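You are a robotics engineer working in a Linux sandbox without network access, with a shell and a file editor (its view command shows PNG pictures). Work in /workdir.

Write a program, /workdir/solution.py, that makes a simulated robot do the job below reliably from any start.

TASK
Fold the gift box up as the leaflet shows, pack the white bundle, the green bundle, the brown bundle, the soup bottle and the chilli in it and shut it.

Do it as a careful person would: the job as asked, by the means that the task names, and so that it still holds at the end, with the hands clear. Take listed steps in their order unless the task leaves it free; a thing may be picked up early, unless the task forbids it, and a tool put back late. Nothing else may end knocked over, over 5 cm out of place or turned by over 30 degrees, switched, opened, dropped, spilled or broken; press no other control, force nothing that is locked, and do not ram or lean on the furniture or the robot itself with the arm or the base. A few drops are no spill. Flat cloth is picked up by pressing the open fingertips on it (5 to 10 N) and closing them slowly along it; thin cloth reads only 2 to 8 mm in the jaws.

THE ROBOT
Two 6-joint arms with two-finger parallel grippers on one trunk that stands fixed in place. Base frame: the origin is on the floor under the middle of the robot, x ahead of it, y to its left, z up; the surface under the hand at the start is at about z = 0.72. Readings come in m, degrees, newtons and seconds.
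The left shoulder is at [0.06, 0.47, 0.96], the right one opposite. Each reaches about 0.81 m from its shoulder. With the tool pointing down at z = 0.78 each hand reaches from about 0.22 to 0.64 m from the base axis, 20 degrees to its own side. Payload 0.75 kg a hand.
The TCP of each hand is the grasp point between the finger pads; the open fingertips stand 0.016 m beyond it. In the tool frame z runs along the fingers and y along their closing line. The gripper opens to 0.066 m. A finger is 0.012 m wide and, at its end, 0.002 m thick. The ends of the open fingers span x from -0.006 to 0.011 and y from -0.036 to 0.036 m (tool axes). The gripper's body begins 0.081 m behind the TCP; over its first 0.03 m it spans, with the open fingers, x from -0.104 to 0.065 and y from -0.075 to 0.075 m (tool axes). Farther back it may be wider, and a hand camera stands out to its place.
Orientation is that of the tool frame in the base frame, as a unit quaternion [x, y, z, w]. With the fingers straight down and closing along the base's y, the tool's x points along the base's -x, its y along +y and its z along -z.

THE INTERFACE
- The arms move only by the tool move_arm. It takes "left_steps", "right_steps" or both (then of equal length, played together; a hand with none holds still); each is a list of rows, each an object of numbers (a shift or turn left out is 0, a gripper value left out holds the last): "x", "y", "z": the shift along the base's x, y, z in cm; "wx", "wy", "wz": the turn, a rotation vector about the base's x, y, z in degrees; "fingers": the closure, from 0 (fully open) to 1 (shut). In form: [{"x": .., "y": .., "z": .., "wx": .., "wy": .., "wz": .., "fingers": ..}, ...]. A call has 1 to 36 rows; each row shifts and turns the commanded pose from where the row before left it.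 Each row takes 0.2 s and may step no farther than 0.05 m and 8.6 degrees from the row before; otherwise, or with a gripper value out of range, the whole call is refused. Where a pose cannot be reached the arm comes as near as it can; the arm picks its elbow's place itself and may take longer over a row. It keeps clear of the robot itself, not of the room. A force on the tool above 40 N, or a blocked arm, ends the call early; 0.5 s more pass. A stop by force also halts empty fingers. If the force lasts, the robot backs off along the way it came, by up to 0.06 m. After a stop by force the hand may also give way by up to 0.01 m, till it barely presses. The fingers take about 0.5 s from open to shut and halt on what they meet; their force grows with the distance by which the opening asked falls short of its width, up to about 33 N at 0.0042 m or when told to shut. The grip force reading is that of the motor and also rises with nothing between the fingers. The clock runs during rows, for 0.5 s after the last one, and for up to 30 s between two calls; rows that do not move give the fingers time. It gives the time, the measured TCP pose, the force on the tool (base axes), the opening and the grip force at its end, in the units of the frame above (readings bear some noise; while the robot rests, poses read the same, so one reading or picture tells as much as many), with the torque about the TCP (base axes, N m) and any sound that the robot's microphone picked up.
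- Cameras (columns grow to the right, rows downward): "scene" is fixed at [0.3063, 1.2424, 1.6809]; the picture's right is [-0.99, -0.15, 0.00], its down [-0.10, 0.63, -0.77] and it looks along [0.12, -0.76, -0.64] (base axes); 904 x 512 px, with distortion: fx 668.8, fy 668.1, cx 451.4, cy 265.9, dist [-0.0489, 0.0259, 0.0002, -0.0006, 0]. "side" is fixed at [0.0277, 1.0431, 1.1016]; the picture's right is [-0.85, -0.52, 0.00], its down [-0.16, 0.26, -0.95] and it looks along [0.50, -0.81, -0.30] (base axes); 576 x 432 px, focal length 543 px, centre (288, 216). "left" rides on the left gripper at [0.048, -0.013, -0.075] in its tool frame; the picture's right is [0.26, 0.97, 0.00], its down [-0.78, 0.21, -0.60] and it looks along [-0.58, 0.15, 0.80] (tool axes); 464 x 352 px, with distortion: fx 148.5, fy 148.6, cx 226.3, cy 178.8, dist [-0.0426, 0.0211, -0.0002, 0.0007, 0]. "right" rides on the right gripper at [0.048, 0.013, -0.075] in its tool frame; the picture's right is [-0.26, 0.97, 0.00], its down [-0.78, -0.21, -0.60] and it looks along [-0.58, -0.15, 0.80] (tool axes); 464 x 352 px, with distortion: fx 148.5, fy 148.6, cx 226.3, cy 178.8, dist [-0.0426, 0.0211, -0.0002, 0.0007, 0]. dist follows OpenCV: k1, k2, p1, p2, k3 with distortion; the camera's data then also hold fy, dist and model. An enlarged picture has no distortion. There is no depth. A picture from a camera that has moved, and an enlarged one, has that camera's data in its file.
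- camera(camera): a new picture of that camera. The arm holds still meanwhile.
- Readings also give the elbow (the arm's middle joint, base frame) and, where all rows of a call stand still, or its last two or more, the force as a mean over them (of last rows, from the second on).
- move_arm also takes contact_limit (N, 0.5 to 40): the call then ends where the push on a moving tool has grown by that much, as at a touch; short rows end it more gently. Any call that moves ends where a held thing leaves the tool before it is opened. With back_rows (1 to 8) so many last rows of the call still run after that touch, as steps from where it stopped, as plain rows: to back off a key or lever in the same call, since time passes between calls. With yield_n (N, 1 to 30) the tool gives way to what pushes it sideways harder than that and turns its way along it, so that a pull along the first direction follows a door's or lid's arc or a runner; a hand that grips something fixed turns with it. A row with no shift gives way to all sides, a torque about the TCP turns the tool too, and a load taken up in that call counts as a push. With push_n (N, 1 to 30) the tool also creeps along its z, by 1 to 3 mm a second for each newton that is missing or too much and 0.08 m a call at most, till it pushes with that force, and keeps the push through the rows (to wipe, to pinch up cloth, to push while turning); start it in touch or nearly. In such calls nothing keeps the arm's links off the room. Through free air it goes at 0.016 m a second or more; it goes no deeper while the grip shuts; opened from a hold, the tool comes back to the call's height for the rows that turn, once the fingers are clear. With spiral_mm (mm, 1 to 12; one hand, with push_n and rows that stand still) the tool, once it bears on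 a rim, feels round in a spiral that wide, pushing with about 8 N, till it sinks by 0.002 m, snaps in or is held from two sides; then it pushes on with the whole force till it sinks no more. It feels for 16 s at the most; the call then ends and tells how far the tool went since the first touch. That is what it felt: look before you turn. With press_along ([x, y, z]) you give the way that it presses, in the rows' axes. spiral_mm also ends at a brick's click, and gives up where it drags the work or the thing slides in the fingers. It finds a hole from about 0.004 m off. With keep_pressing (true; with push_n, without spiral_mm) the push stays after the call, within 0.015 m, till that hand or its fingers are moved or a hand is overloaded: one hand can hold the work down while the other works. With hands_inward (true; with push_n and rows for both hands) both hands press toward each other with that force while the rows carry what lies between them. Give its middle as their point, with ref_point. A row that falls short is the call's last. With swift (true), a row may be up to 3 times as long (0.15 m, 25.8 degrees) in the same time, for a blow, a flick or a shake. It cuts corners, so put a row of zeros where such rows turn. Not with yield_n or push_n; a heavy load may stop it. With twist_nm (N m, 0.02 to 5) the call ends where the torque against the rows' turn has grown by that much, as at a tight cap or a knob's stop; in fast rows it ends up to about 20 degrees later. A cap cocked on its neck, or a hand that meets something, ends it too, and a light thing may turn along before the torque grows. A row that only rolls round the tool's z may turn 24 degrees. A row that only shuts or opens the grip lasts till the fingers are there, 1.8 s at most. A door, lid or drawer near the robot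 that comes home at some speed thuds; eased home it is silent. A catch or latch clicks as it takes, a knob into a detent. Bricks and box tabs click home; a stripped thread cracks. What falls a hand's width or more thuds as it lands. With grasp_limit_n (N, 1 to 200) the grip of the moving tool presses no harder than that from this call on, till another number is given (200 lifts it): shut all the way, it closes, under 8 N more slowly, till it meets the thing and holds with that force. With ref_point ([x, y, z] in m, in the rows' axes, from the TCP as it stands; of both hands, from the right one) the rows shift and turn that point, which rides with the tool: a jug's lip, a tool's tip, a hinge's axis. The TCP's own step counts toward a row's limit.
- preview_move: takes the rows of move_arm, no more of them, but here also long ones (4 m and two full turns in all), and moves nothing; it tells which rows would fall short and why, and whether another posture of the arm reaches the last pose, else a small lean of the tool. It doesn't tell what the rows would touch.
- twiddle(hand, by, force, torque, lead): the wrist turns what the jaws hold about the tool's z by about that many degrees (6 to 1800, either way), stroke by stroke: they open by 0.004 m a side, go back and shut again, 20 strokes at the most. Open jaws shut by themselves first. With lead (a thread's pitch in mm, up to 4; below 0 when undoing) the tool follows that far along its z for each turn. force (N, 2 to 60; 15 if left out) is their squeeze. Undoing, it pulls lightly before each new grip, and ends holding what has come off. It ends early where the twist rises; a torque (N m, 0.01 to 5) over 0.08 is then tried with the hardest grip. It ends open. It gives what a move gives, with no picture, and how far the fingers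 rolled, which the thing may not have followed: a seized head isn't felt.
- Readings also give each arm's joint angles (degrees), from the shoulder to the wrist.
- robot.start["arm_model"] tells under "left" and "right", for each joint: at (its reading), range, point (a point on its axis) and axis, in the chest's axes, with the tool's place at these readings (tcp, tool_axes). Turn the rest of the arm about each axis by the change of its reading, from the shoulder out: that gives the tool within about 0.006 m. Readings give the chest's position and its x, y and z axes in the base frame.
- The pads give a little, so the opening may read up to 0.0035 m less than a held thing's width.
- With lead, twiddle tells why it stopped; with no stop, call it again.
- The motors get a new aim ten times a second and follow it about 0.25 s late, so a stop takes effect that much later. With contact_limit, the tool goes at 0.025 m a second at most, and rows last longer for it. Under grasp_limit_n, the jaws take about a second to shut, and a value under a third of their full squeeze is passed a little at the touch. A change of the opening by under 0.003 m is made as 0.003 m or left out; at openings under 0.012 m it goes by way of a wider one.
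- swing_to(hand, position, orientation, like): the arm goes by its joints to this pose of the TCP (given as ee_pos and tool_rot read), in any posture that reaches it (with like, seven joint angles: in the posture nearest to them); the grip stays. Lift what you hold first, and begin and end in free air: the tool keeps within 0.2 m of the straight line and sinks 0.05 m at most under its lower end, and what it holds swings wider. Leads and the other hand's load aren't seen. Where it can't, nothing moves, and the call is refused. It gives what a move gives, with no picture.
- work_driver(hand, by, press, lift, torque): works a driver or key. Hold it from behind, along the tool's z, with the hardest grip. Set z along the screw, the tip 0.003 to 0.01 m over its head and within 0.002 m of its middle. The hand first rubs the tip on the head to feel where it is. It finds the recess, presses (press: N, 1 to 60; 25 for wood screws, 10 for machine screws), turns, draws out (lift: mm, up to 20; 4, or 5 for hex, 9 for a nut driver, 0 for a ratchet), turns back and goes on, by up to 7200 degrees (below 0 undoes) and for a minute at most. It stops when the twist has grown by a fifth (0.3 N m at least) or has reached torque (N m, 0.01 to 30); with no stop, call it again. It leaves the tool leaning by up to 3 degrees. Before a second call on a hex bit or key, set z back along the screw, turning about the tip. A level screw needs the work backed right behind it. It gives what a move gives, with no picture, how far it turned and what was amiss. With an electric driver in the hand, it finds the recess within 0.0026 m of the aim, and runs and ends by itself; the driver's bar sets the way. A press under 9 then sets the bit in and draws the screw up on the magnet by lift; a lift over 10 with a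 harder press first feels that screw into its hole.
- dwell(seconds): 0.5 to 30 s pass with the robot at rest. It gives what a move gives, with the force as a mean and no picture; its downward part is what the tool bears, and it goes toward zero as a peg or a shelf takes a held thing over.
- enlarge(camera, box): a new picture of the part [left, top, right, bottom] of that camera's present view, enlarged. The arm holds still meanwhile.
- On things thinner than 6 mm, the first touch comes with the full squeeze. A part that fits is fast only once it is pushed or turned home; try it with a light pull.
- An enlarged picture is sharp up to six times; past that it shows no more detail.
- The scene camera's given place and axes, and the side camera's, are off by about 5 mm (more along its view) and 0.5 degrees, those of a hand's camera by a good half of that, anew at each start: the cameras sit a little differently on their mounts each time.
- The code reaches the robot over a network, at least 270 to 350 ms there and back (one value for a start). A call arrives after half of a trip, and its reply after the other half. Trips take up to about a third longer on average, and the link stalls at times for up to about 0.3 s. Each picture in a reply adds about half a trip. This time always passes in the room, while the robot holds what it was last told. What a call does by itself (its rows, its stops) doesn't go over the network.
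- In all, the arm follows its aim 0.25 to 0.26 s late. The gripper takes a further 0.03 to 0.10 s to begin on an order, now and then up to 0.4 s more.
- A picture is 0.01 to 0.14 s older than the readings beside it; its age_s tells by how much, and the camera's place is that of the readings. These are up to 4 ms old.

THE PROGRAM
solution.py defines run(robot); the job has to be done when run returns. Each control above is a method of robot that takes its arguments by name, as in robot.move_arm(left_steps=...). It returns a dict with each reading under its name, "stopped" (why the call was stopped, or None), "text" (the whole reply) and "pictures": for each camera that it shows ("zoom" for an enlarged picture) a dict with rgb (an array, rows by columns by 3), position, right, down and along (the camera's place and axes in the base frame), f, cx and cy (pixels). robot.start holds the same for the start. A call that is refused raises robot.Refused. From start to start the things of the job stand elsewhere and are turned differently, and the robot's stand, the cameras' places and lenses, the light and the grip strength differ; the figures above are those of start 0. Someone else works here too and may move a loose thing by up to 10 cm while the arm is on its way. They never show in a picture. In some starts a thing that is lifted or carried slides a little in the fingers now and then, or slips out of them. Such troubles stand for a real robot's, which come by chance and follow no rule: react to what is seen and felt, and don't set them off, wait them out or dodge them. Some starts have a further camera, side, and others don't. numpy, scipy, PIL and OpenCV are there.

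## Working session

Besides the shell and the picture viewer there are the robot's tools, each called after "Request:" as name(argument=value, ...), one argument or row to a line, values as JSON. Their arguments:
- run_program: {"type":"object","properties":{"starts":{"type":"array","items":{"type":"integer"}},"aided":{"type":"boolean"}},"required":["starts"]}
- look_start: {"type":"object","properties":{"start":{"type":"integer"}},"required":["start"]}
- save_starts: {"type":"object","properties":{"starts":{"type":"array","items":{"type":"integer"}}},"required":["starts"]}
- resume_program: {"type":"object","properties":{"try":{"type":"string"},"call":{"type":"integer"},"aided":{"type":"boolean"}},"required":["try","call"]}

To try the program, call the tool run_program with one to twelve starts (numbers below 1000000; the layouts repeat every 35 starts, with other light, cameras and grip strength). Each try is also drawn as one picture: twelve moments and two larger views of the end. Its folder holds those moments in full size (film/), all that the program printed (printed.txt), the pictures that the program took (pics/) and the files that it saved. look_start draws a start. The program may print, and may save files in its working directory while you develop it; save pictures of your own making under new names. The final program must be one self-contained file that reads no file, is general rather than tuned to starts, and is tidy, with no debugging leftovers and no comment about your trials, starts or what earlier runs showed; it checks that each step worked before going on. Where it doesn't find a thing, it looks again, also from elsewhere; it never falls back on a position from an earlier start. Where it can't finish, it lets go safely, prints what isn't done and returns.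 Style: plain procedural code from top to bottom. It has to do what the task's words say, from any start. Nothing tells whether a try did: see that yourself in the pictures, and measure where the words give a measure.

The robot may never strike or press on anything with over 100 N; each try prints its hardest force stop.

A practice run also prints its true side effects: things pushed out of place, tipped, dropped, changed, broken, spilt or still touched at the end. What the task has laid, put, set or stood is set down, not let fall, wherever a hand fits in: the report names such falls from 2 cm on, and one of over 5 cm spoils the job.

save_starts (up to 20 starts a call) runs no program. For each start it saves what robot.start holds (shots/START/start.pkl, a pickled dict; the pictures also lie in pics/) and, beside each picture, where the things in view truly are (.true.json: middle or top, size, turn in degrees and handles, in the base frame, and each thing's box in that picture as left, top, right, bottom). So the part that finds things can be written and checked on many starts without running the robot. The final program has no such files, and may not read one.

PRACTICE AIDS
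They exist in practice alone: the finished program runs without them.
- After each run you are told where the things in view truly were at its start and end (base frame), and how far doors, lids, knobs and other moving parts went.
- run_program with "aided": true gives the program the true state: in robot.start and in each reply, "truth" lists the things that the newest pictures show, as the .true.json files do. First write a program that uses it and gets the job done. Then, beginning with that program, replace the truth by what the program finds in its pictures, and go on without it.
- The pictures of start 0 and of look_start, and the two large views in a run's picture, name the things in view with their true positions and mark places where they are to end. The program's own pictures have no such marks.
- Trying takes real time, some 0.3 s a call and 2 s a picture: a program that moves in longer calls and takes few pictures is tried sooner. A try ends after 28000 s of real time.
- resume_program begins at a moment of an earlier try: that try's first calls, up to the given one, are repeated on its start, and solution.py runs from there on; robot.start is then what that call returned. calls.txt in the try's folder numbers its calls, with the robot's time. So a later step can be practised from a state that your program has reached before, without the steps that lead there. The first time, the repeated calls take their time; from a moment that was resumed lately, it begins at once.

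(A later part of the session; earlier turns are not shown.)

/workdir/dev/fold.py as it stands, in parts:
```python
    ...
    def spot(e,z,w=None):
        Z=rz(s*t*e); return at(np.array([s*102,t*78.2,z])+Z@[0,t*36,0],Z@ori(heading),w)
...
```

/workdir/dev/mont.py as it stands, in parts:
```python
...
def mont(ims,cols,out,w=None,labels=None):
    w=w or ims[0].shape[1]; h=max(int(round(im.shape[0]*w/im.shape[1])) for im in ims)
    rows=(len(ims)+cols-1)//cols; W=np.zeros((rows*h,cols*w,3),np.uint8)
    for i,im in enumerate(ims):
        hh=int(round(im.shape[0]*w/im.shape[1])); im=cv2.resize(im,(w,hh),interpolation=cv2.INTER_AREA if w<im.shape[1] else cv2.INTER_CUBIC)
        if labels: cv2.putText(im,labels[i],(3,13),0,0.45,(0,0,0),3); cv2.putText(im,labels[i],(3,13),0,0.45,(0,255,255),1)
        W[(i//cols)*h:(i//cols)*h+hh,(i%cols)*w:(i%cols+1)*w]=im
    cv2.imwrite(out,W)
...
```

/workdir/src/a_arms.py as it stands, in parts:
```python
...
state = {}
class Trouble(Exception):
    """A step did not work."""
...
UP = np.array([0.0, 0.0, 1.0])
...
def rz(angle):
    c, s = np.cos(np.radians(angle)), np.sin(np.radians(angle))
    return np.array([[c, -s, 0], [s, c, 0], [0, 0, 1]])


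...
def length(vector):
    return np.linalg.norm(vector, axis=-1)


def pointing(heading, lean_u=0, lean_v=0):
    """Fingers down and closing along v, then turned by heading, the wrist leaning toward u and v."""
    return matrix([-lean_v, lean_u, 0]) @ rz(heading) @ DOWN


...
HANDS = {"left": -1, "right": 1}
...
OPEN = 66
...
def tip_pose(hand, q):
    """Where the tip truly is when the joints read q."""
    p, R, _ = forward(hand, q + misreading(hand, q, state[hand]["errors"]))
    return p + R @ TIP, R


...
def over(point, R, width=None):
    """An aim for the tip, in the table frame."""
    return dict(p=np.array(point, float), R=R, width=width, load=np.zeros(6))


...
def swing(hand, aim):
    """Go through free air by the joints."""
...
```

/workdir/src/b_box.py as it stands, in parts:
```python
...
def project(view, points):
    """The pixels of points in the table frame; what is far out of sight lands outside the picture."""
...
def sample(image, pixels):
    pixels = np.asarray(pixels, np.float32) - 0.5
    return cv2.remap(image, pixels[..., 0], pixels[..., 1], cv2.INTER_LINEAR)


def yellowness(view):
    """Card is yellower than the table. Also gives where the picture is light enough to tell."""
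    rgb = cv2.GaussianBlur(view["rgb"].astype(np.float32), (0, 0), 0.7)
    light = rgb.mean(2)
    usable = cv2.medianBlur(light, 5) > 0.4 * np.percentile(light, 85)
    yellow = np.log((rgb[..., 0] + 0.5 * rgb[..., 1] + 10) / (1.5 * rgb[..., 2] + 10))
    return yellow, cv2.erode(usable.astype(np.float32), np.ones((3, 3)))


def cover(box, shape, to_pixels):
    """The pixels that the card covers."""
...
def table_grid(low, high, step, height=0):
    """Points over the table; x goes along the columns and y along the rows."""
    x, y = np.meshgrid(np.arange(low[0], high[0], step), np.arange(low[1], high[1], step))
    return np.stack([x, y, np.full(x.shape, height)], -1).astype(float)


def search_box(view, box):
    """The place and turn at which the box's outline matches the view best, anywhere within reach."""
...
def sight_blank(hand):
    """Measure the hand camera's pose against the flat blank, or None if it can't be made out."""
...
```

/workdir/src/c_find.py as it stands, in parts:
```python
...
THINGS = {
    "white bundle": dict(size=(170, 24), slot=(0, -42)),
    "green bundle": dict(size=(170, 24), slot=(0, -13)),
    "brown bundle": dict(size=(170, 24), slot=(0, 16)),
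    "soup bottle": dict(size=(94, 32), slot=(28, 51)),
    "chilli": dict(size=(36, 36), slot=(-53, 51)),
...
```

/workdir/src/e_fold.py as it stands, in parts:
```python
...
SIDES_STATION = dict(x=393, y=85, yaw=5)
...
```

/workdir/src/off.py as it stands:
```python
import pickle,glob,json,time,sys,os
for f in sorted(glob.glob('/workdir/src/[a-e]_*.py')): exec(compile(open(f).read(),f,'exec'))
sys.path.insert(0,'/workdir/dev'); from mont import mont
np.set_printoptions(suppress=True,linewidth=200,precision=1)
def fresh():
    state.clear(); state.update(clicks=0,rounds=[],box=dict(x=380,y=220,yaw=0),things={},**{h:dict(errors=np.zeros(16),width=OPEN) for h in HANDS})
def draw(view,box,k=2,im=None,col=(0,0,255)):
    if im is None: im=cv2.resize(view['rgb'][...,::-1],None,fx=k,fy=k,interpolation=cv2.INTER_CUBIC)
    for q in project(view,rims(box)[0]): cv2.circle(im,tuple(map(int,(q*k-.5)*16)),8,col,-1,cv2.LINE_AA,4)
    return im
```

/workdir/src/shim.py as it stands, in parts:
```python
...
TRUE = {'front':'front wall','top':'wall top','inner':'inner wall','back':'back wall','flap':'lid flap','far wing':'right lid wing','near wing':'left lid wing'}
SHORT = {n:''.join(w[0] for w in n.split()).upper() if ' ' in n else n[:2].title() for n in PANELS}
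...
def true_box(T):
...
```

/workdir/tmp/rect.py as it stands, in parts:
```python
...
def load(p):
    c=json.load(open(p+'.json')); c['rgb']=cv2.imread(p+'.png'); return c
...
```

```bash
cd /workdir/runs; for s in 6 13; do echo "-- $s"; grep -v 'bring:25' 048_start$s/out.txt | cut -c1-180 | tail -22; done; echo; cat 048_start19/out.txt | cut -c1-200; for s in 0 3 16; do grep -E 'plan|take' 048_start$s/out.txt; done
```

```text
-- 6
61 plan right brown bundle [ 326. -182.  136.] [136.   0.   0.] [ 290. -520.   90.]
68 take:9 R(-117 -393 8.4) e(0 0 -1) f(-1 -1 2) w22.7 [362,225,11,t0]
73 set_down:6 R(-215 -718 9.1) e(0 0 0) f(0 0 -1) w29.4 
77 plan right soup bottle [ 487. -270.  -27.] [-27.   0.   0.] [ 350. -520.  -90.]
85 take:9 R(25 -509 8.0) e(0 0 -1) f(-1 0 1) w31.6 
90 set_down:6 R(-155 -729 8.0) e(0 0 -1) f(0 0 3) w38.6 
94 plan right chilli [440. -79.   0.] [30  0  0] [ 410 -520    0]
102 take:9 R(14 -311 8.7) e(1 1 0) f(1 1 -1) w34.8 
107 set_down:6 R(-96 -741 9.2) e(0 0 0) f(1 0 -1) w41.6 
111 plan right white bundle [ 366.   -4. -174.] [6. 0. 0.] [ 470. -520.   90.]
119 take:9 R(-44 -225 7.6) e(1 0 -1) f(-1 -1 2) w22.4 
124 set_down:6 R(-36 -752 8.5) e(1 -1 -1) f(0 0 0) w29.4 
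128 plan right green bundle [ 669. -141.  -67.] [113.   0. -30.] [ 530. -520.   90.]
135 ! ['stopped in row 1 (right hand): the held thing left the tool; the commanded pose is now the measured one']
135 take:9 R(231 -414 16.7) e(4 1 4) f(1 0 -1) w0.0 
136 take:11 R(231 -415 16.1) e(4 0 3) f(0 0 -1) w20.0 
137 plan right green bundle [ 669. -141.  -67.] [113.   0. -30.] [ 530. -520.   90.]
140 plan right green bundle [ 683. -135.  -68.] [112.   0. -36.] [ 530. -520.   90.]
147 take:9 R(245 -411 16.7) e(2 1 2) f(-3 -1 1) w0.3 
148 take:11 R(244 -410 16.2) e(2 2 1) f(-3 -1 2) w20.5 
149 plan right green bundle [ 683. -135.  -68.] [112.   0. -36.] [ 530. -520.   90.]
FAIL 153 Trouble('the right arm cannot reach where it has to go') steps:1334 clear_table:873 bring:848 take:795 move:276 require:25 
-- 13
85 take:9 R(-133 -258 8.6) e(2 1 0) f(-1 -1 1) w22.3 
90 set_down:6 R(-192 -757 9.6) e(1 -1 1) f(0 0 -1) w29.3 
94 plan right brown bundle [ 527. -247.   20.] [20.  0.  0.] [ 450. -520.   90.]
101 take:9 R(24 -525 8.3) e(3 0 -1) f(-1 0 1) w22.3 
106 set_down:6 R(-114 -774 9.1) e(1 -1 0) f(0 0 0) w29.3 
110 plan right chilli [ 526. -127.    0.] [150   0   0] [ 530. -520.    0.]
117 take:9 R(47 -406 10.0) e(0 1 1) f(0 0 0) w34.7 
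122 set_down:6 R(-37 -791 8.5) e(0 0 0) f(-1 0 2) w41.8 
126 plan right chilli [ 544. -515.    0.] [0 0 0] [ 530 -520    0]
133 take:9 R(-19 -791 7.9) e(3 -1 -1) f(0 0 1) w0.0 
134 take:11 R(-19 -791 7.8) e(3 -1 -1) f(0 0 1) w20.0 
135 plan right chilli [ 544. -515.    0.] [0 0 0] [ 530 -520    0]
142 take:9 R(-32 -782 9.7) e(1 1 1) f(-1 0 0) w28.4 
143 take:11 R(-33 -783 9.4) e(0 0 0) f(0 0 0) w48.4 
144 plan right chilli [ 532. -511.    0.] [0 0 0] [ 530 -520    0]
151 take:9 R(-35 -778 10.2) e(2 -2 1) f(1 0 -2) w29.5 
156 set_down:6 R(-36 -791 8.6) e(1 0 0) f(-1 0 1) w36.5 
160 plan right soup bottle [590. -29. -36.] [-36. -10.  30.] [ 530. -430.  -45.]
167 take:9 R(136 -324 23.2) e(5 2 8) f(2 1 -4) w0.0 
168 take:11 R(139 -321 29.4) e(8 5 14) f(0 0 -5) w19.3 
169 plan right soup bottle [590. -29. -36.] [-36. -10.  30.] [ 530. -430.  -45.]
FAIL 174 Trouble('the right arm cannot reach where it has to go') steps:1334 clear_table:873 bring:848 take:796 move:276 require:25 

== look_around 0 t0
FAIL 115 Trouble("the flat box can't be made out") steps:1334 look_around:1207 calibrate:647 [350,230,16,t0]
61 plan right soup bottle [ 399. -231. -173.] [7. 0. 0.] [ 290. -520.    0.]
68 take:9 R(195 -491 8.5) e(1 -1 -1) f(0 0 1) w31.6 [428,296,-25,t0]
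77 plan right brown bundle [ 435. -109.    0.] [0. 0. 0.] [ 390. -520.  -90.]
85 take:9 R(177 -362 8.4) e(1 2 -1) f(-1 -1 1) w22.6 
94 plan right chilli [ 512. -210.    0.] [30  0  0] [ 470 -520    0]
101 take:9 R(288 -422 9.0) e(0 0 0) f(0 0 -1) w34.8 
110 plan right white bundle [438.  -3. -22.] [-22.   0.   8.] [ 530. -520.  -90.]
118 take:9 R(137 -265 8.4) e(4 2 -1) f(-1 -2 1) w22.8 
127 plan right green bundle [ 612. -141. -101.] [ 79. -30.   0.] [ 290. -385.  -90.]
134 take:9 R(349 -315 10.2) e(0 3 1) f(1 1 -1) w22.6 
61 plan right green bundle [ 435. -225.   30.] [30.  0.  0.] [ 290. -520.   90.]
68 take:9 R(-124 -351 9.2) e(1 1 0) f(0 0 0) w22.7 [444,152,18,t0]
77 plan right green bundle [ 302. -529.   90.] [270.   0.   0.] [ 290. -520.  270.]
84 take:9 R(-342 -602 8.8) e(0 1 0) f(-1 -1 1) w22.7 
93 plan right white bundle [ 377. -111.    6.] [6. 0. 0.] [ 370. -520.   90.]
101 take:9 R(-148 -224 8.9) e(0 2 0) f(-1 -1 1) w22.4 
110 plan right soup bottle [ 598.  -67. -156.] [ 24. -38.   0.] [ 450. -520.   90.]
118 take:9 R(77 -249 9.1) e(1 -1 0) f(0 0 0) w31.5 
127 plan right chilli [ 711. -211.    0.] [ 30 -38   0] [ 530 -520   90]
135 take:9 R(145 -419 10.0) e(3 0 1) f(-2 0 1) w33.9 
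61 plan right green bundle [ 328. -128. -118.] [62.  0.  0.] [ 290. -520.   90.]
68 take:9 R(-153 -450 8.9) e(-2 1 0) f(0 0 0) w22.3 [383,340,12,t0]
77 plan right brown bundle [ 501. -104. -118.] [62.  0.  0.] [ 350. -520.   90.]
85 take:9 R(24 -465 7.8) e(1 -1 -1) f(0 0 0) w22.3 
94 plan right white bundle [360.  69.  19.] [ 19. -20.   0.] [ 410. -520.   90.]
102 take:9 R(-78 -267 8.0) e(2 -2 -1) f(-1 0 1) w22.3 
111 plan right soup bottle [513.  59.  25.] [ 25. -43.   0.] [ 470. -520.  -90.]
119 take:9 R(70 -310 8.7) e(2 -2 0) f(-2 -1 1) w31.5 
128 plan left chilli [555. 134.   0.] [180  10   0] [320 -90 135]
136 take:9 L(128 -242 9.3) e(3 0 0) f(0 0 0) w34.7 
145 plan right chilli [316. -89.   0.] [60  0  0] [ 530 -475    0]
154 take:9 R(-154 -410 8.6) e(1 1 0) f(-1 -1 1) w34.8 
```

```bash
cd /workdir/src; cat ../dev/mont.py; cat > t3.py <<'E'
exec(open('/workdir/src/off.py').read())
V=pickle.load(open('/workdir/runs/048_start19/views.pkl','rb'))
ims=[v['rgb'][...,::-1] for v in V[:12]]
cv2.imwrite('/workdir/tmp/m.png',np.vstack([np.hstack([cv2.resize(i,None,fx=.75,fy=.75,interpolation=cv2.INTER_AREA) for i in ims[k:k+4]]) for k in (0,4,8)]))
E
python3 t3.py
```

```text
import sys,glob,cv2,numpy as np
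def mont(ims,cols,out,w=None,labels=None):
    w=w or ims[0].shape[1]; h=max(int(round(im.shape[0]*w/im.shape[1])) for im in ims)
    rows=(len(ims)+cols-1)//cols; W=np.zeros((rows*h,cols*w,3),np.uint8)
    for i,im in enumerate(ims):
        hh=int(round(im.shape[0]*w/im.shape[1])); im=cv2.resize(im,(w,hh),interpolation=cv2.INTER_AREA if w<im.shape[1] else cv2.INTER_CUBIC)
        if labels: cv2.putText(im,labels[i],(3,13),0,0.45,(0,0,0),3); cv2.putText(im,labels[i],(3,13),0,0.45,(0,255,255),1)
        W[(i//cols)*h:(i//cols)*h+hh,(i%cols)*w:(i%cols+1)*w]=im
    cv2.imwrite(out,W)
if __name__=='__main__':
    cols=int(sys.argv[1]); w=int(sys.argv[2]); fs=sys.argv[3:]
    g=1.0
    if fs[0].startswith('g='): g=float(fs[0][2:]); fs=fs[1:]
    mont([(255*(cv2.imread(f)/255.)**g).astype(np.uint8) for f in fs],cols,'/workdir/tmp/m.png',w,[f.split('/')[-1][:-4] for f in fs])
```

View /workdir/tmp/m.png

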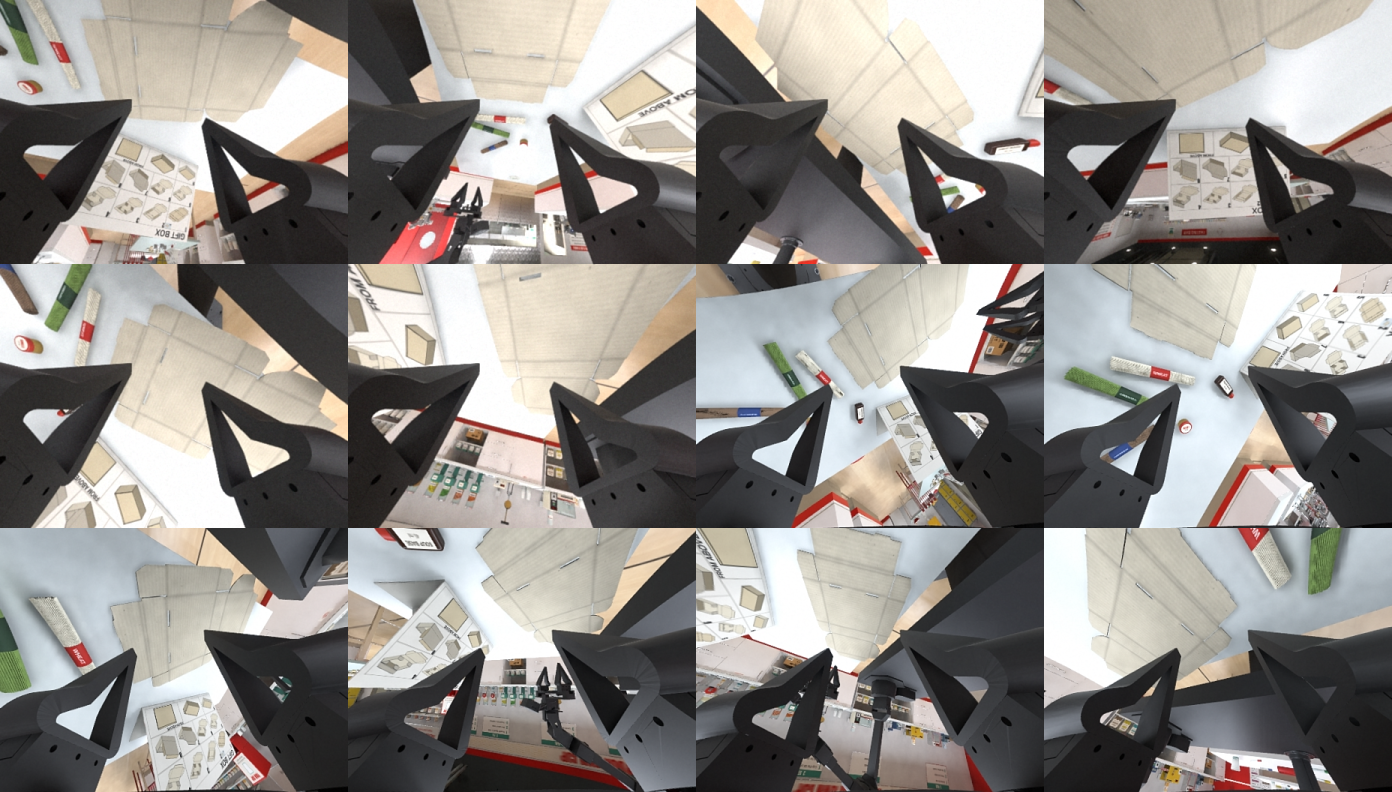

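```bash
cd /workdir/src; cat >> off.py <<'E'
def load(run):
    fresh(); V=pickle.load(open(f'/workdir/runs/{run}/views.pkl','rb')); S=pickle.load(open(f'/workdir/runs/{run}/snaps.pkl','rb')); state.update(pickle.loads(S[max(S)])[0]); return V
exec(''.join(l for l in re.findall(r'(?ms)^(TRUE =.*?\n|SHORT =.*?\n|def true_box.*?return b\n)',open('/workdir/src/shim.py').read())))
E
cat > t3.py <<'E'
exec(open('/workdir/src/off.py').read())
V=load('048_start19'); state['box']=dict(SIDES_STATION); ims=[]
f0=fit_outline
def fit_outline(*a):
    r=f0(*a); print('   ',r[0],r[2:],end=''); return r
for v in V[:12]:
    take_view=lambda h:v
    b=search_box(v,state['box']); print(v['hand'],{k:float(x) for k,x in b.items()},end=''); s=sight_blank(v['hand']); print()
    y,u=yellowness(v); ims.append(draw(v,b,1,cv2.cvtColor((np.clip((y+.15)/.45,0,1)*u*255).astype(np.uint8),cv2.COLOR_GRAY2BGR)))
mont(ims[:8],4,'/workdir/tmp/m.png',348)
E
python3 t3.py
```

```text
left {'x': 344.0, 'y': 240.0, 'yaw': 12.0}    [ 10.3 -11.   27.2   4.1   0.5   1.7] (np.int64(47), np.float64(0.24352331606217617))    [-7.  10.   1.8 -0.8 -0.5  0.3] (np.int64(174), np.float64(0.8325358851674641))
left {'x': 356.0, 'y': 248.0, 'yaw': 10.0}    [ 75.9  20.8 -15.7  -1.9   9.4  -3.7] (np.int64(48), np.float64(0.3116883116883117))    [ 1.5 14.1  2.6 -1.4  0.1 -1.1] (np.int64(124), np.float64(0.992))
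left {'x': 336.0, 'y': 244.0, 'yaw': 12.0}    [ 21.6 -17.8 -60.2  -5.   -0.2  -7.5] (np.int64(35), np.float64(0.16990291262135923))    [-9.8 14.9  0.1 -1.8 -1.1  0.3] (np.int64(128), np.float64(0.6844919786096256))
left {'x': 336.0, 'y': 256.0, 'yaw': 10.0}    [12.7  3.8  7.6  1.6 -4.9 -0.3] (np.int64(1), np.float64(0.016666666666666666))    [-6.4 23.6  1.6 -2.2 -0.2 -1.6] (np.int64(101), np.float64(0.9901960784313726))
left {'x': 352.0, 'y': 232.0, 'yaw': 14.0}    [63.1  3.6 19.2  3.8  9.   2. ] (np.int64(52), np.float64(0.22608695652173913))    [1.5 0.9 2.4 0.6 0.7 2.4] (np.int64(135), np.float64(0.6338028169014085))
left {'x': 344.0, 'y': 256.0, 'yaw': 10.0}    [ -1.  -13.8  25.2   0.5  -1.5  -1.2] (np.int64(29), np.float64(0.18238993710691823))    [-14.9  14.4   3.5  -1.2  -1.   -2. ] (np.int64(108), np.float64(0.6101694915254238))
right {'x': 348.0, 'y': 224.0, 'yaw': 16.0}    [ 8.1 -0.8 12.7  2.  -2.8  7.6] (np.int64(36), np.float64(0.1422924901185771))    [-7.7 -6.9  5.3  1.6 -1.2 -0.1] (np.int64(109), np.float64(0.5093457943925234))
right {'x': 336.0, 'y': 220.0, 'yaw': 18.0}    [-4.8  0.5 13.   2.3 -0.8 -4.2] (np.int64(8), np.float64(0.05228758169934641))    [-11.5  -9.8   5.8   1.1  -1.5   1.7] (np.int64(76), np.float64(0.6495726495726496))
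right {'x': 332.0, 'y': 224.0, 'yaw': 18.0}    [-25.1  53.2   7.1  -0.8  -2.2 -10.8] (np.int64(28), np.float64(0.13145539906103287))    [-13.8  -8.4   3.5   1.5  -1.2   1.6] (np.int64(113), np.float64(0.5))
right {'x': 340.0, 'y': 216.0, 'yaw': 18.0}    [-7.6 -0.5 17.  -2.  -0.6 -7.6] (np.int64(12), np.float64(0.07058823529411765))    [  7.9 -11.3   6.3   1.5   1.7   1.3] (np.int64(41), np.float64(0.20603015075376885))
right {'x': 340.0, 'y': 220.0, 'yaw': 16.0}    [-15.1 -17.   34.6  -6.5  -0.6 -10.7] (np.int64(29), np.float64(0.13488372093023257))    [-12.5 -11.7   4.9   1.7  -0.3   0.2] (np.int64(82), np.float64(0.3106060606060606))
right {'x': 344.0, 'y': 224.0, 'yaw': 18.0}    [11.   8.6  7.7  1.   2.3 -5. ] (np.int64(32), np.float64(0.18285714285714286))    [-0.8 -4.3  4.1  1.5 -0.1  2.4] (np.int64(108), np.float64(0.5217391304347826))
```

View /workdir/tmp/m.png

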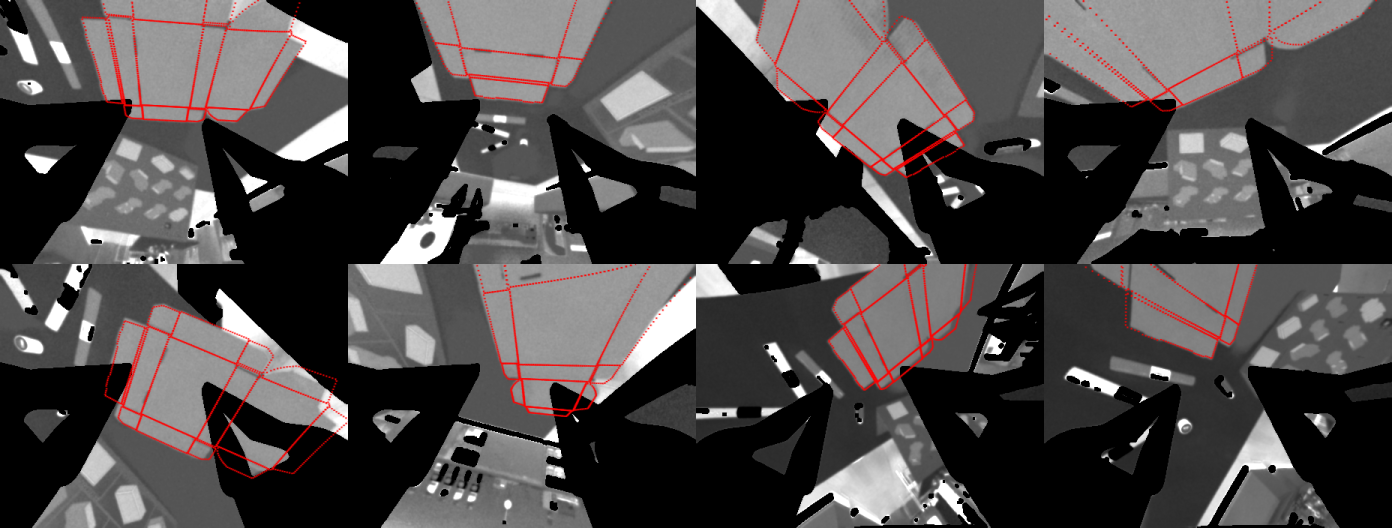

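```bash
cd /workdir/src; cat > t3.py <<'E'
exec(open('/workdir/src/off.py').read())
for s in range(20):
    out=[]
    for h in HANDS:
        st=pickle.load(open(f'/workdir/shots/{s}/start.pkl','rb')); p=st['pictures'][h]
        T={t['name']:t for f in glob.glob(f'/workdir/shots/{s}/pics/*.true.json') for t in json.load(open(f))['things']}; b=true_box(T)
        v=dict(rgb=p['rgb'],place=np.array(p['position'])*1000-720*UP,axes=np.c_[p['right'],p['down'],p['along']],focus=p['f'],centre=np.array([p['cx'],p['cy']]),dist=p['dist'])
        c=cover(b,p['rgb'].shape[:2],lambda q:project(v,q)); y,u=yellowness(v)
        i=(cv2.erode(c,np.ones((25,25)))>0)&(u>0); o=(cv2.dilate(c,np.ones((61,61)))>0)&(cv2.dilate(c,np.ones((25,25)))==0)&(u>0)
        out.append('%s card %s %.2f table %s %.2f clip %.2f'%(h[0],np.median(p['rgb'][i],0).astype(int),np.median(y[i]),np.median(p['rgb'][o],0).astype(int),np.median(y[o]),(p['rgb'][o][:,2]>250).mean()) if i.sum()>20 else '-')
    print(s,' | '.join(out))
E
python3 t3.py
```

```text
0 l card [182 169 138] 0.24 table [192 189 172] 0.09 clip 0.00 | r card [191 178 149] 0.22 table [189 188 174] 0.07 clip 0.00
1 l card [165 157 136] 0.17 table [178 174 165] 0.03 clip 0.00 | r card [186 174 150] 0.19 table [204 203 195] 0.04 clip 0.00
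2 l card [172 169 157] 0.08 table [202 210 216] -0.05 clip 0.00 | r card [183 171 154] 0.14 table [211 210 209] 0.00 clip 0.00
3 l card [205 191 159] 0.22 table [215 204 183] 0.08 clip 0.00 | r card [195 187 161] 0.17 table [187 179 162] 0.04 clip 0.00
4 l card [209 197 172] 0.17 table [208 202 192] 0.03 clip 0.16 | r card [210 211 192] 0.09 table [214 231 234] -0.06 clip 0.00
5 l card [245 224 183] 0.25 table [252 236 207] 0.11 clip 0.26 | r card [179 169 144] 0.19 table [156 158 149] 0.04 clip 0.00
6 l card [184 179 160] 0.13 table [185 181 168] -0.01 clip 0.01 | r card [188 182 163] 0.12 table [174 171 159] 0.01 clip 0.00
7 l card [208 199 179] 0.13 table [227 230 229] -0.01 clip 0.16 | r card [230 213 186] 0.19 table [250 249 242] 0.03 clip 0.43
8 l card [201 179 146] 0.27 table [208 193 174] 0.12 clip 0.00 | r card [208 186 155] 0.25 table [234 225 209] 0.09 clip 0.00
9 l card [195 182 162] 0.16 table [196 187 182] 0.01 clip 0.00 | r card [159 149 131] 0.16 table [162 164 161] 0.01 clip 0.00
10 l card [165 163 149] 0.10 table [163 172 173] -0.04 clip 0.00 | r card [182 194 184] 0.01 table [194 222 235] -0.14 clip 0.01
11 l card [219 212 187] 0.14 table [226 233 228] 0.00 clip 0.39 | r card [203 193 167] 0.17 table [232 235 227] 0.02 clip 0.00
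12 l card [152 152 136] 0.11 table [177 187 185] -0.03 clip 0.00 | r card [183 170 148] 0.18 table [196 195 189] 0.04 clip 0.00
13 l card [184 178 161] 0.12 table [203 210 211] -0.02 clip 0.00 | r card [162 160 144] 0.11 table [157 165 163] -0.03 clip 0.00
14 l card [205 204 188] 0.08 table [231 245 249] -0.02 clip 0.48 | -
15 l card [211 197 169] 0.20 table [216 214 201] 0.05 clip 0.00 | r card [243 228 195] 0.19 table [247 248 236] 0.04 clip 0.01
16 l card [188 180 156] 0.17 table [203 208 200] 0.01 clip 0.00 | r card [200 183 154] 0.23 table [202 197 185] 0.08 clip 0.00
17 l card [177 166 140] 0.21 table [187 187 174] 0.06 clip 0.00 | r card [226 210 174] 0.23 table [227 225 207] 0.09 clip 0.00
18 l card [139 149 140] 0.02 table [155 177 182] -0.13 clip 0.00 | r card [155 160 146] 0.07 table [179 198 201] -0.08 clip 0.00
19 l card [194 185 169] 0.12 table [230 229 230] -0.00 clip 0.36 | r card [221 217 203] 0.07 table [215 226 234] -0.07 clip 0.18
```

```bash
cd /workdir/src; python3 - <<'E'
import re
s=open('b_box.py').read()
s=s.replace('''    """Card is yellower than the table. Also gives where the picture is light enough to tell."""''','''    """Card is yellower than the table, which may be glaring white. Also gives where it is light enough to tell."""''')
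s=s.replace('''    return yellow, cv2.erode(''','''    yellow -= 0.15 * np.clip((rgb[..., 2] - 232) / 20, 0, 1)
    return yellow, cv2.erode(''')
open('b_box.py','w').write(s)
E
cat > t3.py <<'E'
exec(open('/workdir/src/off.py').read())
ims={n:[] for n in THINGS}
for s in (0,3,6,11,13,16):
    V=load(f'048_start{s}')
    for n in THINGS:
        for v in V:
            if v['tag'].startswith('look_at') and n in v['now']:
                t=v['truth'][n]; c=np.array(t['centre'])*1000-720*UP
                if length((tip_pose(v['hand'],v['joints'])[0]-c)[:2])<25:
                    g=table_grid((-100,-30),(100,30),.5,18)@rz(t['yaw']).T+c*[1,1,0]+v['off']*[1,1,0]*(c[1]>-400)
                    ims[n].append(sample(v['rgb'],project(v,g))[...,::-1]); raw=v['rgb']; break
mont([ims[n][i] for i in range(3) for n in THINGS][0::5]+[ims[n][i] for n in list(THINGS)[1:] for i in range(3)],3,'/workdir/tmp/m.png',440)
V=load('048_start16'); L=[v for v in V if v['tag'].startswith('look_at')]; S=[v for v in V if v['tag'].startswith('main')]
a=cv2.imread('/workdir/tmp/m.png'); mont([v['rgb'][...,::-1] for v in (L[0],L[6],L[8],S[0],S[1],S[3])],3,'/workdir/tmp/m.png',440); cv2.imwrite('/workdir/tmp/m.png',np.vstack([a,cv2.imread('/workdir/tmp/m.png')]))
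E
python3 t3.py
```

```text
(no output)
```

View /workdir/tmp/m.png

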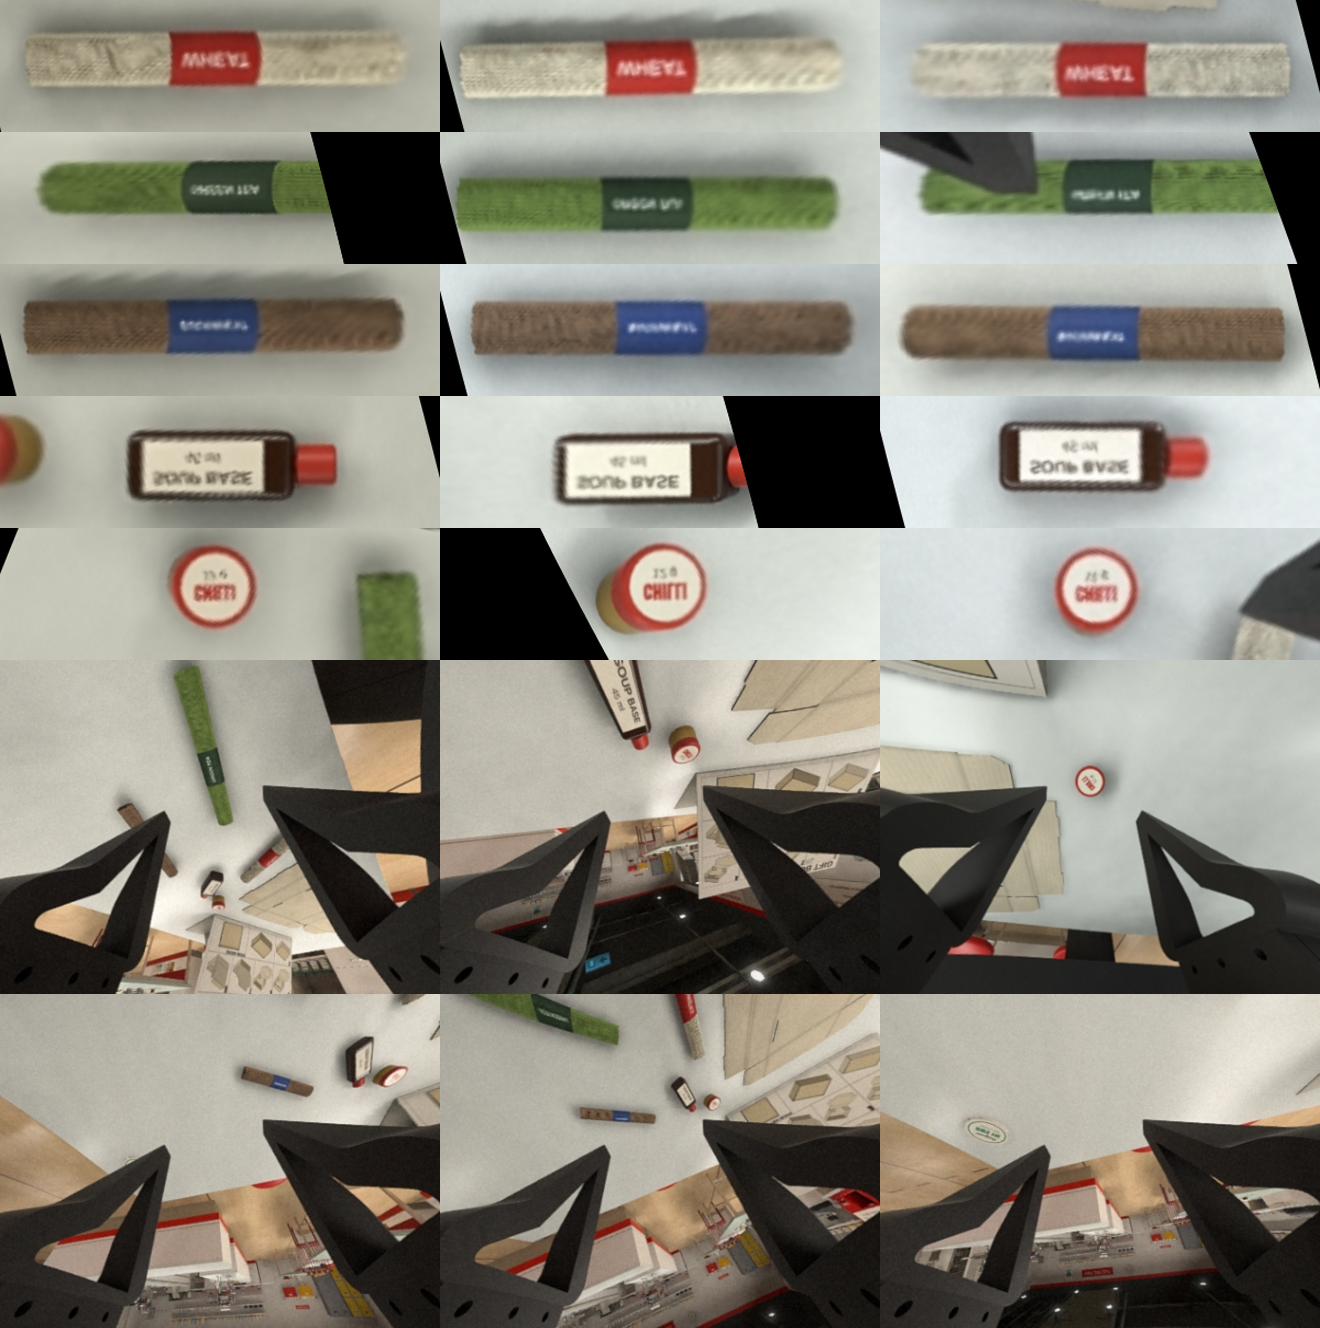

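```bash
cd /workdir/src; cat > c_find.py <<'E'
# --------------------------------------------------------------------------------------- the things

RED, LABEL, SHADE = (185, 48, 45), (205, 198, 180), (155, 155, 152)


def bundle(noodles, band, v):
    return dict(size=(170, 24), height=16, slot=(0, v), looks=[(0, 170, 24, noodles), (0, 40, 24, band)])


# Each thing, in the order of packing: its length and width, the height at which it is seen, its place
# in the box, and its looks as patches (middle, length, width, colour), the most telling one last.
THINGS = {
    "white bundle": bundle((200, 192, 170), RED, -42),
    "green bundle": bundle((88, 122, 52), (42, 68, 48), -13),
    "brown bundle": bundle((108, 80, 58), (52, 66, 130), 16),
    "soup bottle": dict(size=(94, 32), height=21, slot=(28, 51),
                        looks=[(-9.5, 75, 32, (48, 28, 20)), (-13, 55, 24, LABEL), (38, 18, 18, RED)]),
    "chilli": dict(size=(36, 36), height=25, slot=(-53, 51),
                   looks=[(0, 36, 36, RED), (0, 29, 29, LABEL), (0, 18, 18, (200, 140, 130))]),
}
SURVEY_STANDS = [("right", 400, -230, 250, 0, 12, 0), ("right", 430, -80, 230, 0, 5, 0),
                 ("right", 380, -430, 230, 0, 12, 0), ("right", 520, -260, 190, 0, 0, 0),
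                 ("right", 310, -150, 200, 0, 15, 0), ("right", 400, -30, 200, 70, 0, -8),
                 ("right", 480, -480, 190, -30, 0, 0)]


def pattern(name):
    """Points on a thing and in the shade round it, with the logarithm of their colours."""
    long, wide = THINGS[name]["size"]
    corner = np.array([long, wide]) / 2 + 4
    x, y, _ = np.moveaxis(table_grid(-corner, corner + 0.1, 0.5), 2, 0)
    picture = np.full((*x.shape, 3), SHADE, np.float32)
    for middle, along, across, colour in THINGS[name]["looks"]:
        spread = np.linalg.norm([(x - middle) / along, y / across], np.inf if long > wide else 2, axis=0)
        picture[spread < 0.5] = colour
    picture = np.log(cv2.GaussianBlur(picture, (0, 0), 3.5) + 20)
    return (x + 1j * y)[::4, ::4].ravel(), picture[::4, ::4].reshape(-1, 3)


def match_thing(view, name):
    """The pose (x, y, yaw) at which the thing's pattern matches the view best, and the mismatch."""
    low, step = np.array([190, -680]), 2
    grid = table_grid(low, (800, 400), step, THINGS[name]["height"])
    flat = np.log(cv2.GaussianBlur(sample(view["rgb"].astype(np.float32), project(view, grid)), (0, 0), 0.6) + 20)
    points, colours = pattern(name)

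    def mismatch(poses):
        spots = poses[:, :1] + 1j * poses[:, 1:2] + points * np.exp(1j * np.radians(poses[:, 2:]))
        off = sample(flat, (np.stack([spots.real, spots.imag], -1) - low) / step + 0.5) - colours
        cast = off.mean(1, keepdims=True)
        return (unlike(off - cast) + 0.5 * unlike(cast, 0.02)) / unlike(colours - colours.mean(0))

    def unlike(off, lightness=0.3):
        return (off.var(-1) + lightness * off.mean(-1) ** 2).mean(-1)

    middle, _, _, colour = THINGS[name]["looks"][-1]
    tint = np.log(colour) - np.log(colour).mean()
    tinted = np.maximum(flat @ tint, 0)
    blobs = cv2.GaussianBlur(tinted, (0, 0), 6) - cv2.GaussianBlur(tinted, (0, 0), 12)
    peaks = np.flatnonzero(blobs == cv2.dilate(blobs, np.ones((7, 7))))
    seeds = grid.reshape(-1, 3)[peaks[np.argsort(-blobs.flat[peaks])[:8]], :2]
    poses = np.array([(*(seed - (middle + shift) * rz(yaw)[:2, 0]), yaw)
                      for seed in seeds for yaw in range(0, 360, 8) for shift in (0, 25, 50, 70)])
    for reach in (8, 6, 4, 4, 2, 2, 1, 1, 0.5, 0):
        best = poses[mismatch(poses).argmin()]
        poses = best + reach * np.array(list(itertools.product((0, -1, 1), repeat=3))) * [1, 1, 0.7]
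    return best, mismatch(poses)[0]


def spot_thing(view, name):
    pose, mismatch = match_thing(view, name)
    long, wide = THINGS[name]["size"]
    return pose * [1, 1, long > wide] if mismatch < 0.5 else None


def survey(names):
    """Find the things from high up, looking from further places while one is missing."""
    missing = list(names)
    for hand, *stand in SURVEY_STANDS:
        swing(hand, over(stand[:3], pointing(*stand[3:]), OPEN))
        view = take_view(hand)
        for name in list(missing):
            found = spot_thing(view, name)
            if found is not None:
                state["things"][name] = found
                missing.remove(name)
        if not missing:
            return
    raise Trouble(f"the {missing[0]} can't be found")


E
cat > t4.py <<'E'
exec(open('/workdir/src/off.py').read())
from multiprocessing import Pool
cv2.setNumThreads(1)
def job(run):
    V=load(run); out=[]
    for i,v in enumerate(V):
        if not v['tag'].startswith(('look_at','main','survey')): continue
        for n in THINGS:
            if n not in v['truth']: continue
            t=v['truth'][n]; c=np.array(t['centre'])*1000-720*UP; t0=time.time(); p,m=match_thing(v,n); e=(p[:2]-c[:2]-v['off'][:2]); ya=(p[2]-t['yaw']+90)%180-90
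            px=project(v,c+np.outer([-1,0,1],rz(t['yaw'])[:,0])*THINGS[n]['size'][0]/2); vis=((px>4)&(px<[460,150])).all()
            out.append((run,i,n,m,length(e),0 if n=='chilli' else ya,vis,length(c-v['place']),time.time()-t0,n in v['now'],p))
    return out
if __name__=='__main__':
    R=sum(Pool(2).map(job,sys.argv[1:]),[]); pickle.dump(R,open('/workdir/tmp/spot.pkl','wb')); np.set_printoptions(precision=2)
    for n in THINGS:
        r=[x for x in R if x[2]==n]; good=[x for x in r if x[4]<18 and abs(x[5])<15]; bad=[x for x in r if not(x[4]<18 and abs(x[5])<15)]
        print(n,'near vis',np.percentile([x[3] for x in good if x[6] and x[7]<260],[50,90,100]),'far vis',np.percentile([x[3] for x in good if x[6] and x[7]>=260],[50,90,100]),'wrong',np.sort([x[3] for x in bad])[:6],'missed vis',[(x[0][9:],x[1],round(x[7])) for x in bad if x[6]][:8],'yaw',np.percentile([abs(x[5]) for x in good if x[3]<.5],[50,90,100]),'t%.2f'%np.mean([x[8] for x in r]))
E
python3 t4.py 048_start{0,3,6,9,11,13,16}
```

```text
white bundle near vis [0.26 0.26 0.26] far vis [0.27 0.53 0.56] wrong [0.37 0.42 0.42 0.43 0.44 0.45] missed vis [('0', 14, 467)] yaw [ 1.93  7.29 11.55] t0.29Traceback (most recent call last):
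  File "/workdir/src/t4.py", line 18, in <module>
    print(n,'near vis',np.percentile([x[3] for x in good if x[6] and x[7]<260],[50,90,100]),'far vis',np.percentile([x[3] for x in good if x[6] and x[7]>=260],[50,90,100]),'wrong',np.sort([x[3] for x in bad])[:6],'missed vis',[(x[0][9:],x[1],round(x[7])) for x in bad if x[6]][:8],'yaw',np.percentile([abs(x[5]) for x in good if x[3]<.5],[50,90,100]),'t%.2f'%np.mean([x[8] for x in r]))
                       ~~~~~~~~~~~~~^^^^^^^^^^^^^^^^^^^^^^^^^^^^^^^^^^^^^^^^^^^^^^^^^^^^^^^
    return _quantile_unchecked(
        a, q, axis, out, overwrite_input, method, keepdims, weights)
    return _ureduce(a,
                    func=_quantile_ureduce_func,
    ...<5 lines>...
                    overwrite_input=overwrite_input,
                    method=method)
    r = func(a, **kwargs)
    result = _quantile(arr,
                       quantiles=q,
    ...<2 lines>...
                       out=out,
                       weights=wgt)
    slices_having_nans = np.isnan(arr[-1, ...])
                                  ~~~^^^^^^^^^
IndexError: index -1 is out of bounds for axis 0 with size 0
```

```bash
cd /workdir/src; python3 - <<'E'
s=open('t4.py').read()
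s=s.replace("vis=((px>4)&(px<[460,150])).all()","vis=((px>2)&(px<[462,200])).all() and ((px[:,1]<135)|(abs(px[:,0]-226)<48)).all()").replace("np.percentile(","pc(").replace("if __name__","pc=lambda a,q:np.percentile(a,q) if len(a) else None\nif __name__")
s=s.replace("'wrong',np.sort([x[3] for x in bad])[:6]","'wrong',[('%.2f %s:%d'%(x[3],x[0][9:],x[1])) for x in sorted(bad,key=lambda x:x[3])[:4]]").replace("[(x[0][9:],x[1],round(x[7])) for x in bad if x[6]][:8]","['%s:%d/%d'%(x[0][9:],x[1],x[7]) for x in bad if x[6]][:6]")
s+='''
    ims=[]; C={}
    for n in THINGS:
        r=[x for x in R if x[2]==n]; ok=lambda x:x[4]<18 and abs(x[5])<15
        for x in sorted([x for x in r if not ok(x)],key=lambda x:x[3])[:3]+sorted([x for x in r if ok(x) and x[6]],key=lambda x:-x[3])[:3]:
            if x[0] not in C: C[x[0]]=load(x[0])
            v=C[x[0]][x[1]]; p=x[10]; g=table_grid((-100,-35),(100,35),1,THINGS[n]['height'])@rz(p[2]).T+[*p[:2],0]
            ims.append((sample(v['rgb'],project(v,g))[...,::-1],'%s %.2f d%d'%('ok' if ok(x) else 'NO',x[3],x[7])))
    mont([i for i,_ in ims],6,'/workdir/tmp/m.png',220,[l for _,l in ims])
'''
open('t4.py','w').write(s)
E
python3 t4.py 048_start{0,3,6,9,11,13,16}
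```

```text
white bundle near vis [0.23 0.38 0.39] far vis [0.27 0.5  0.56] wrong ['0.37 9:17', '0.42 9:19', '0.42 11:17', '0.43 13:24'] missed vis [] yaw [ 1.93  7.29 11.55] t0.29
green bundle near vis [0.26 0.53 0.78] far vis [0.29 0.33 0.36] wrong ['0.58 6:26', '0.73 9:20', '0.74 0:22', '0.78 16:13'] missed vis [] yaw [0.38 0.96 1.  ] t0.28
brown bundle near vis [0.17 0.38 0.5 ] far vis [0.21 0.25 0.58] wrong ['0.84 13:32', '0.93 6:26', '0.93 13:25', '1.00 13:20'] missed vis [] yaw [0.3 0.7 1.3] t0.28
soup bottle near vis [0.15 0.18 0.21] far vis [0.26 0.47 0.48] wrong ['0.54 0:26', '0.72 3:29', '0.73 11:25', '0.73 0:29'] missed vis ['0:13/353', '0:28/271', '3:15/371', '3:29/449', '6:26/229', '9:12/392'] yaw [0.55 1.41 1.85] t0.21
chilli near vis [0.41 0.51 0.52] far vis None wrong ['1.01 9:25', '1.03 16:23', '1.03 9:17', '1.05 16:31'] missed vis ['0:12/373', '0:18/374', '0:19/248', '0:23/194', '0:26/210', '0:28/315'] yaw [0. 0. 0.] t0.12
```

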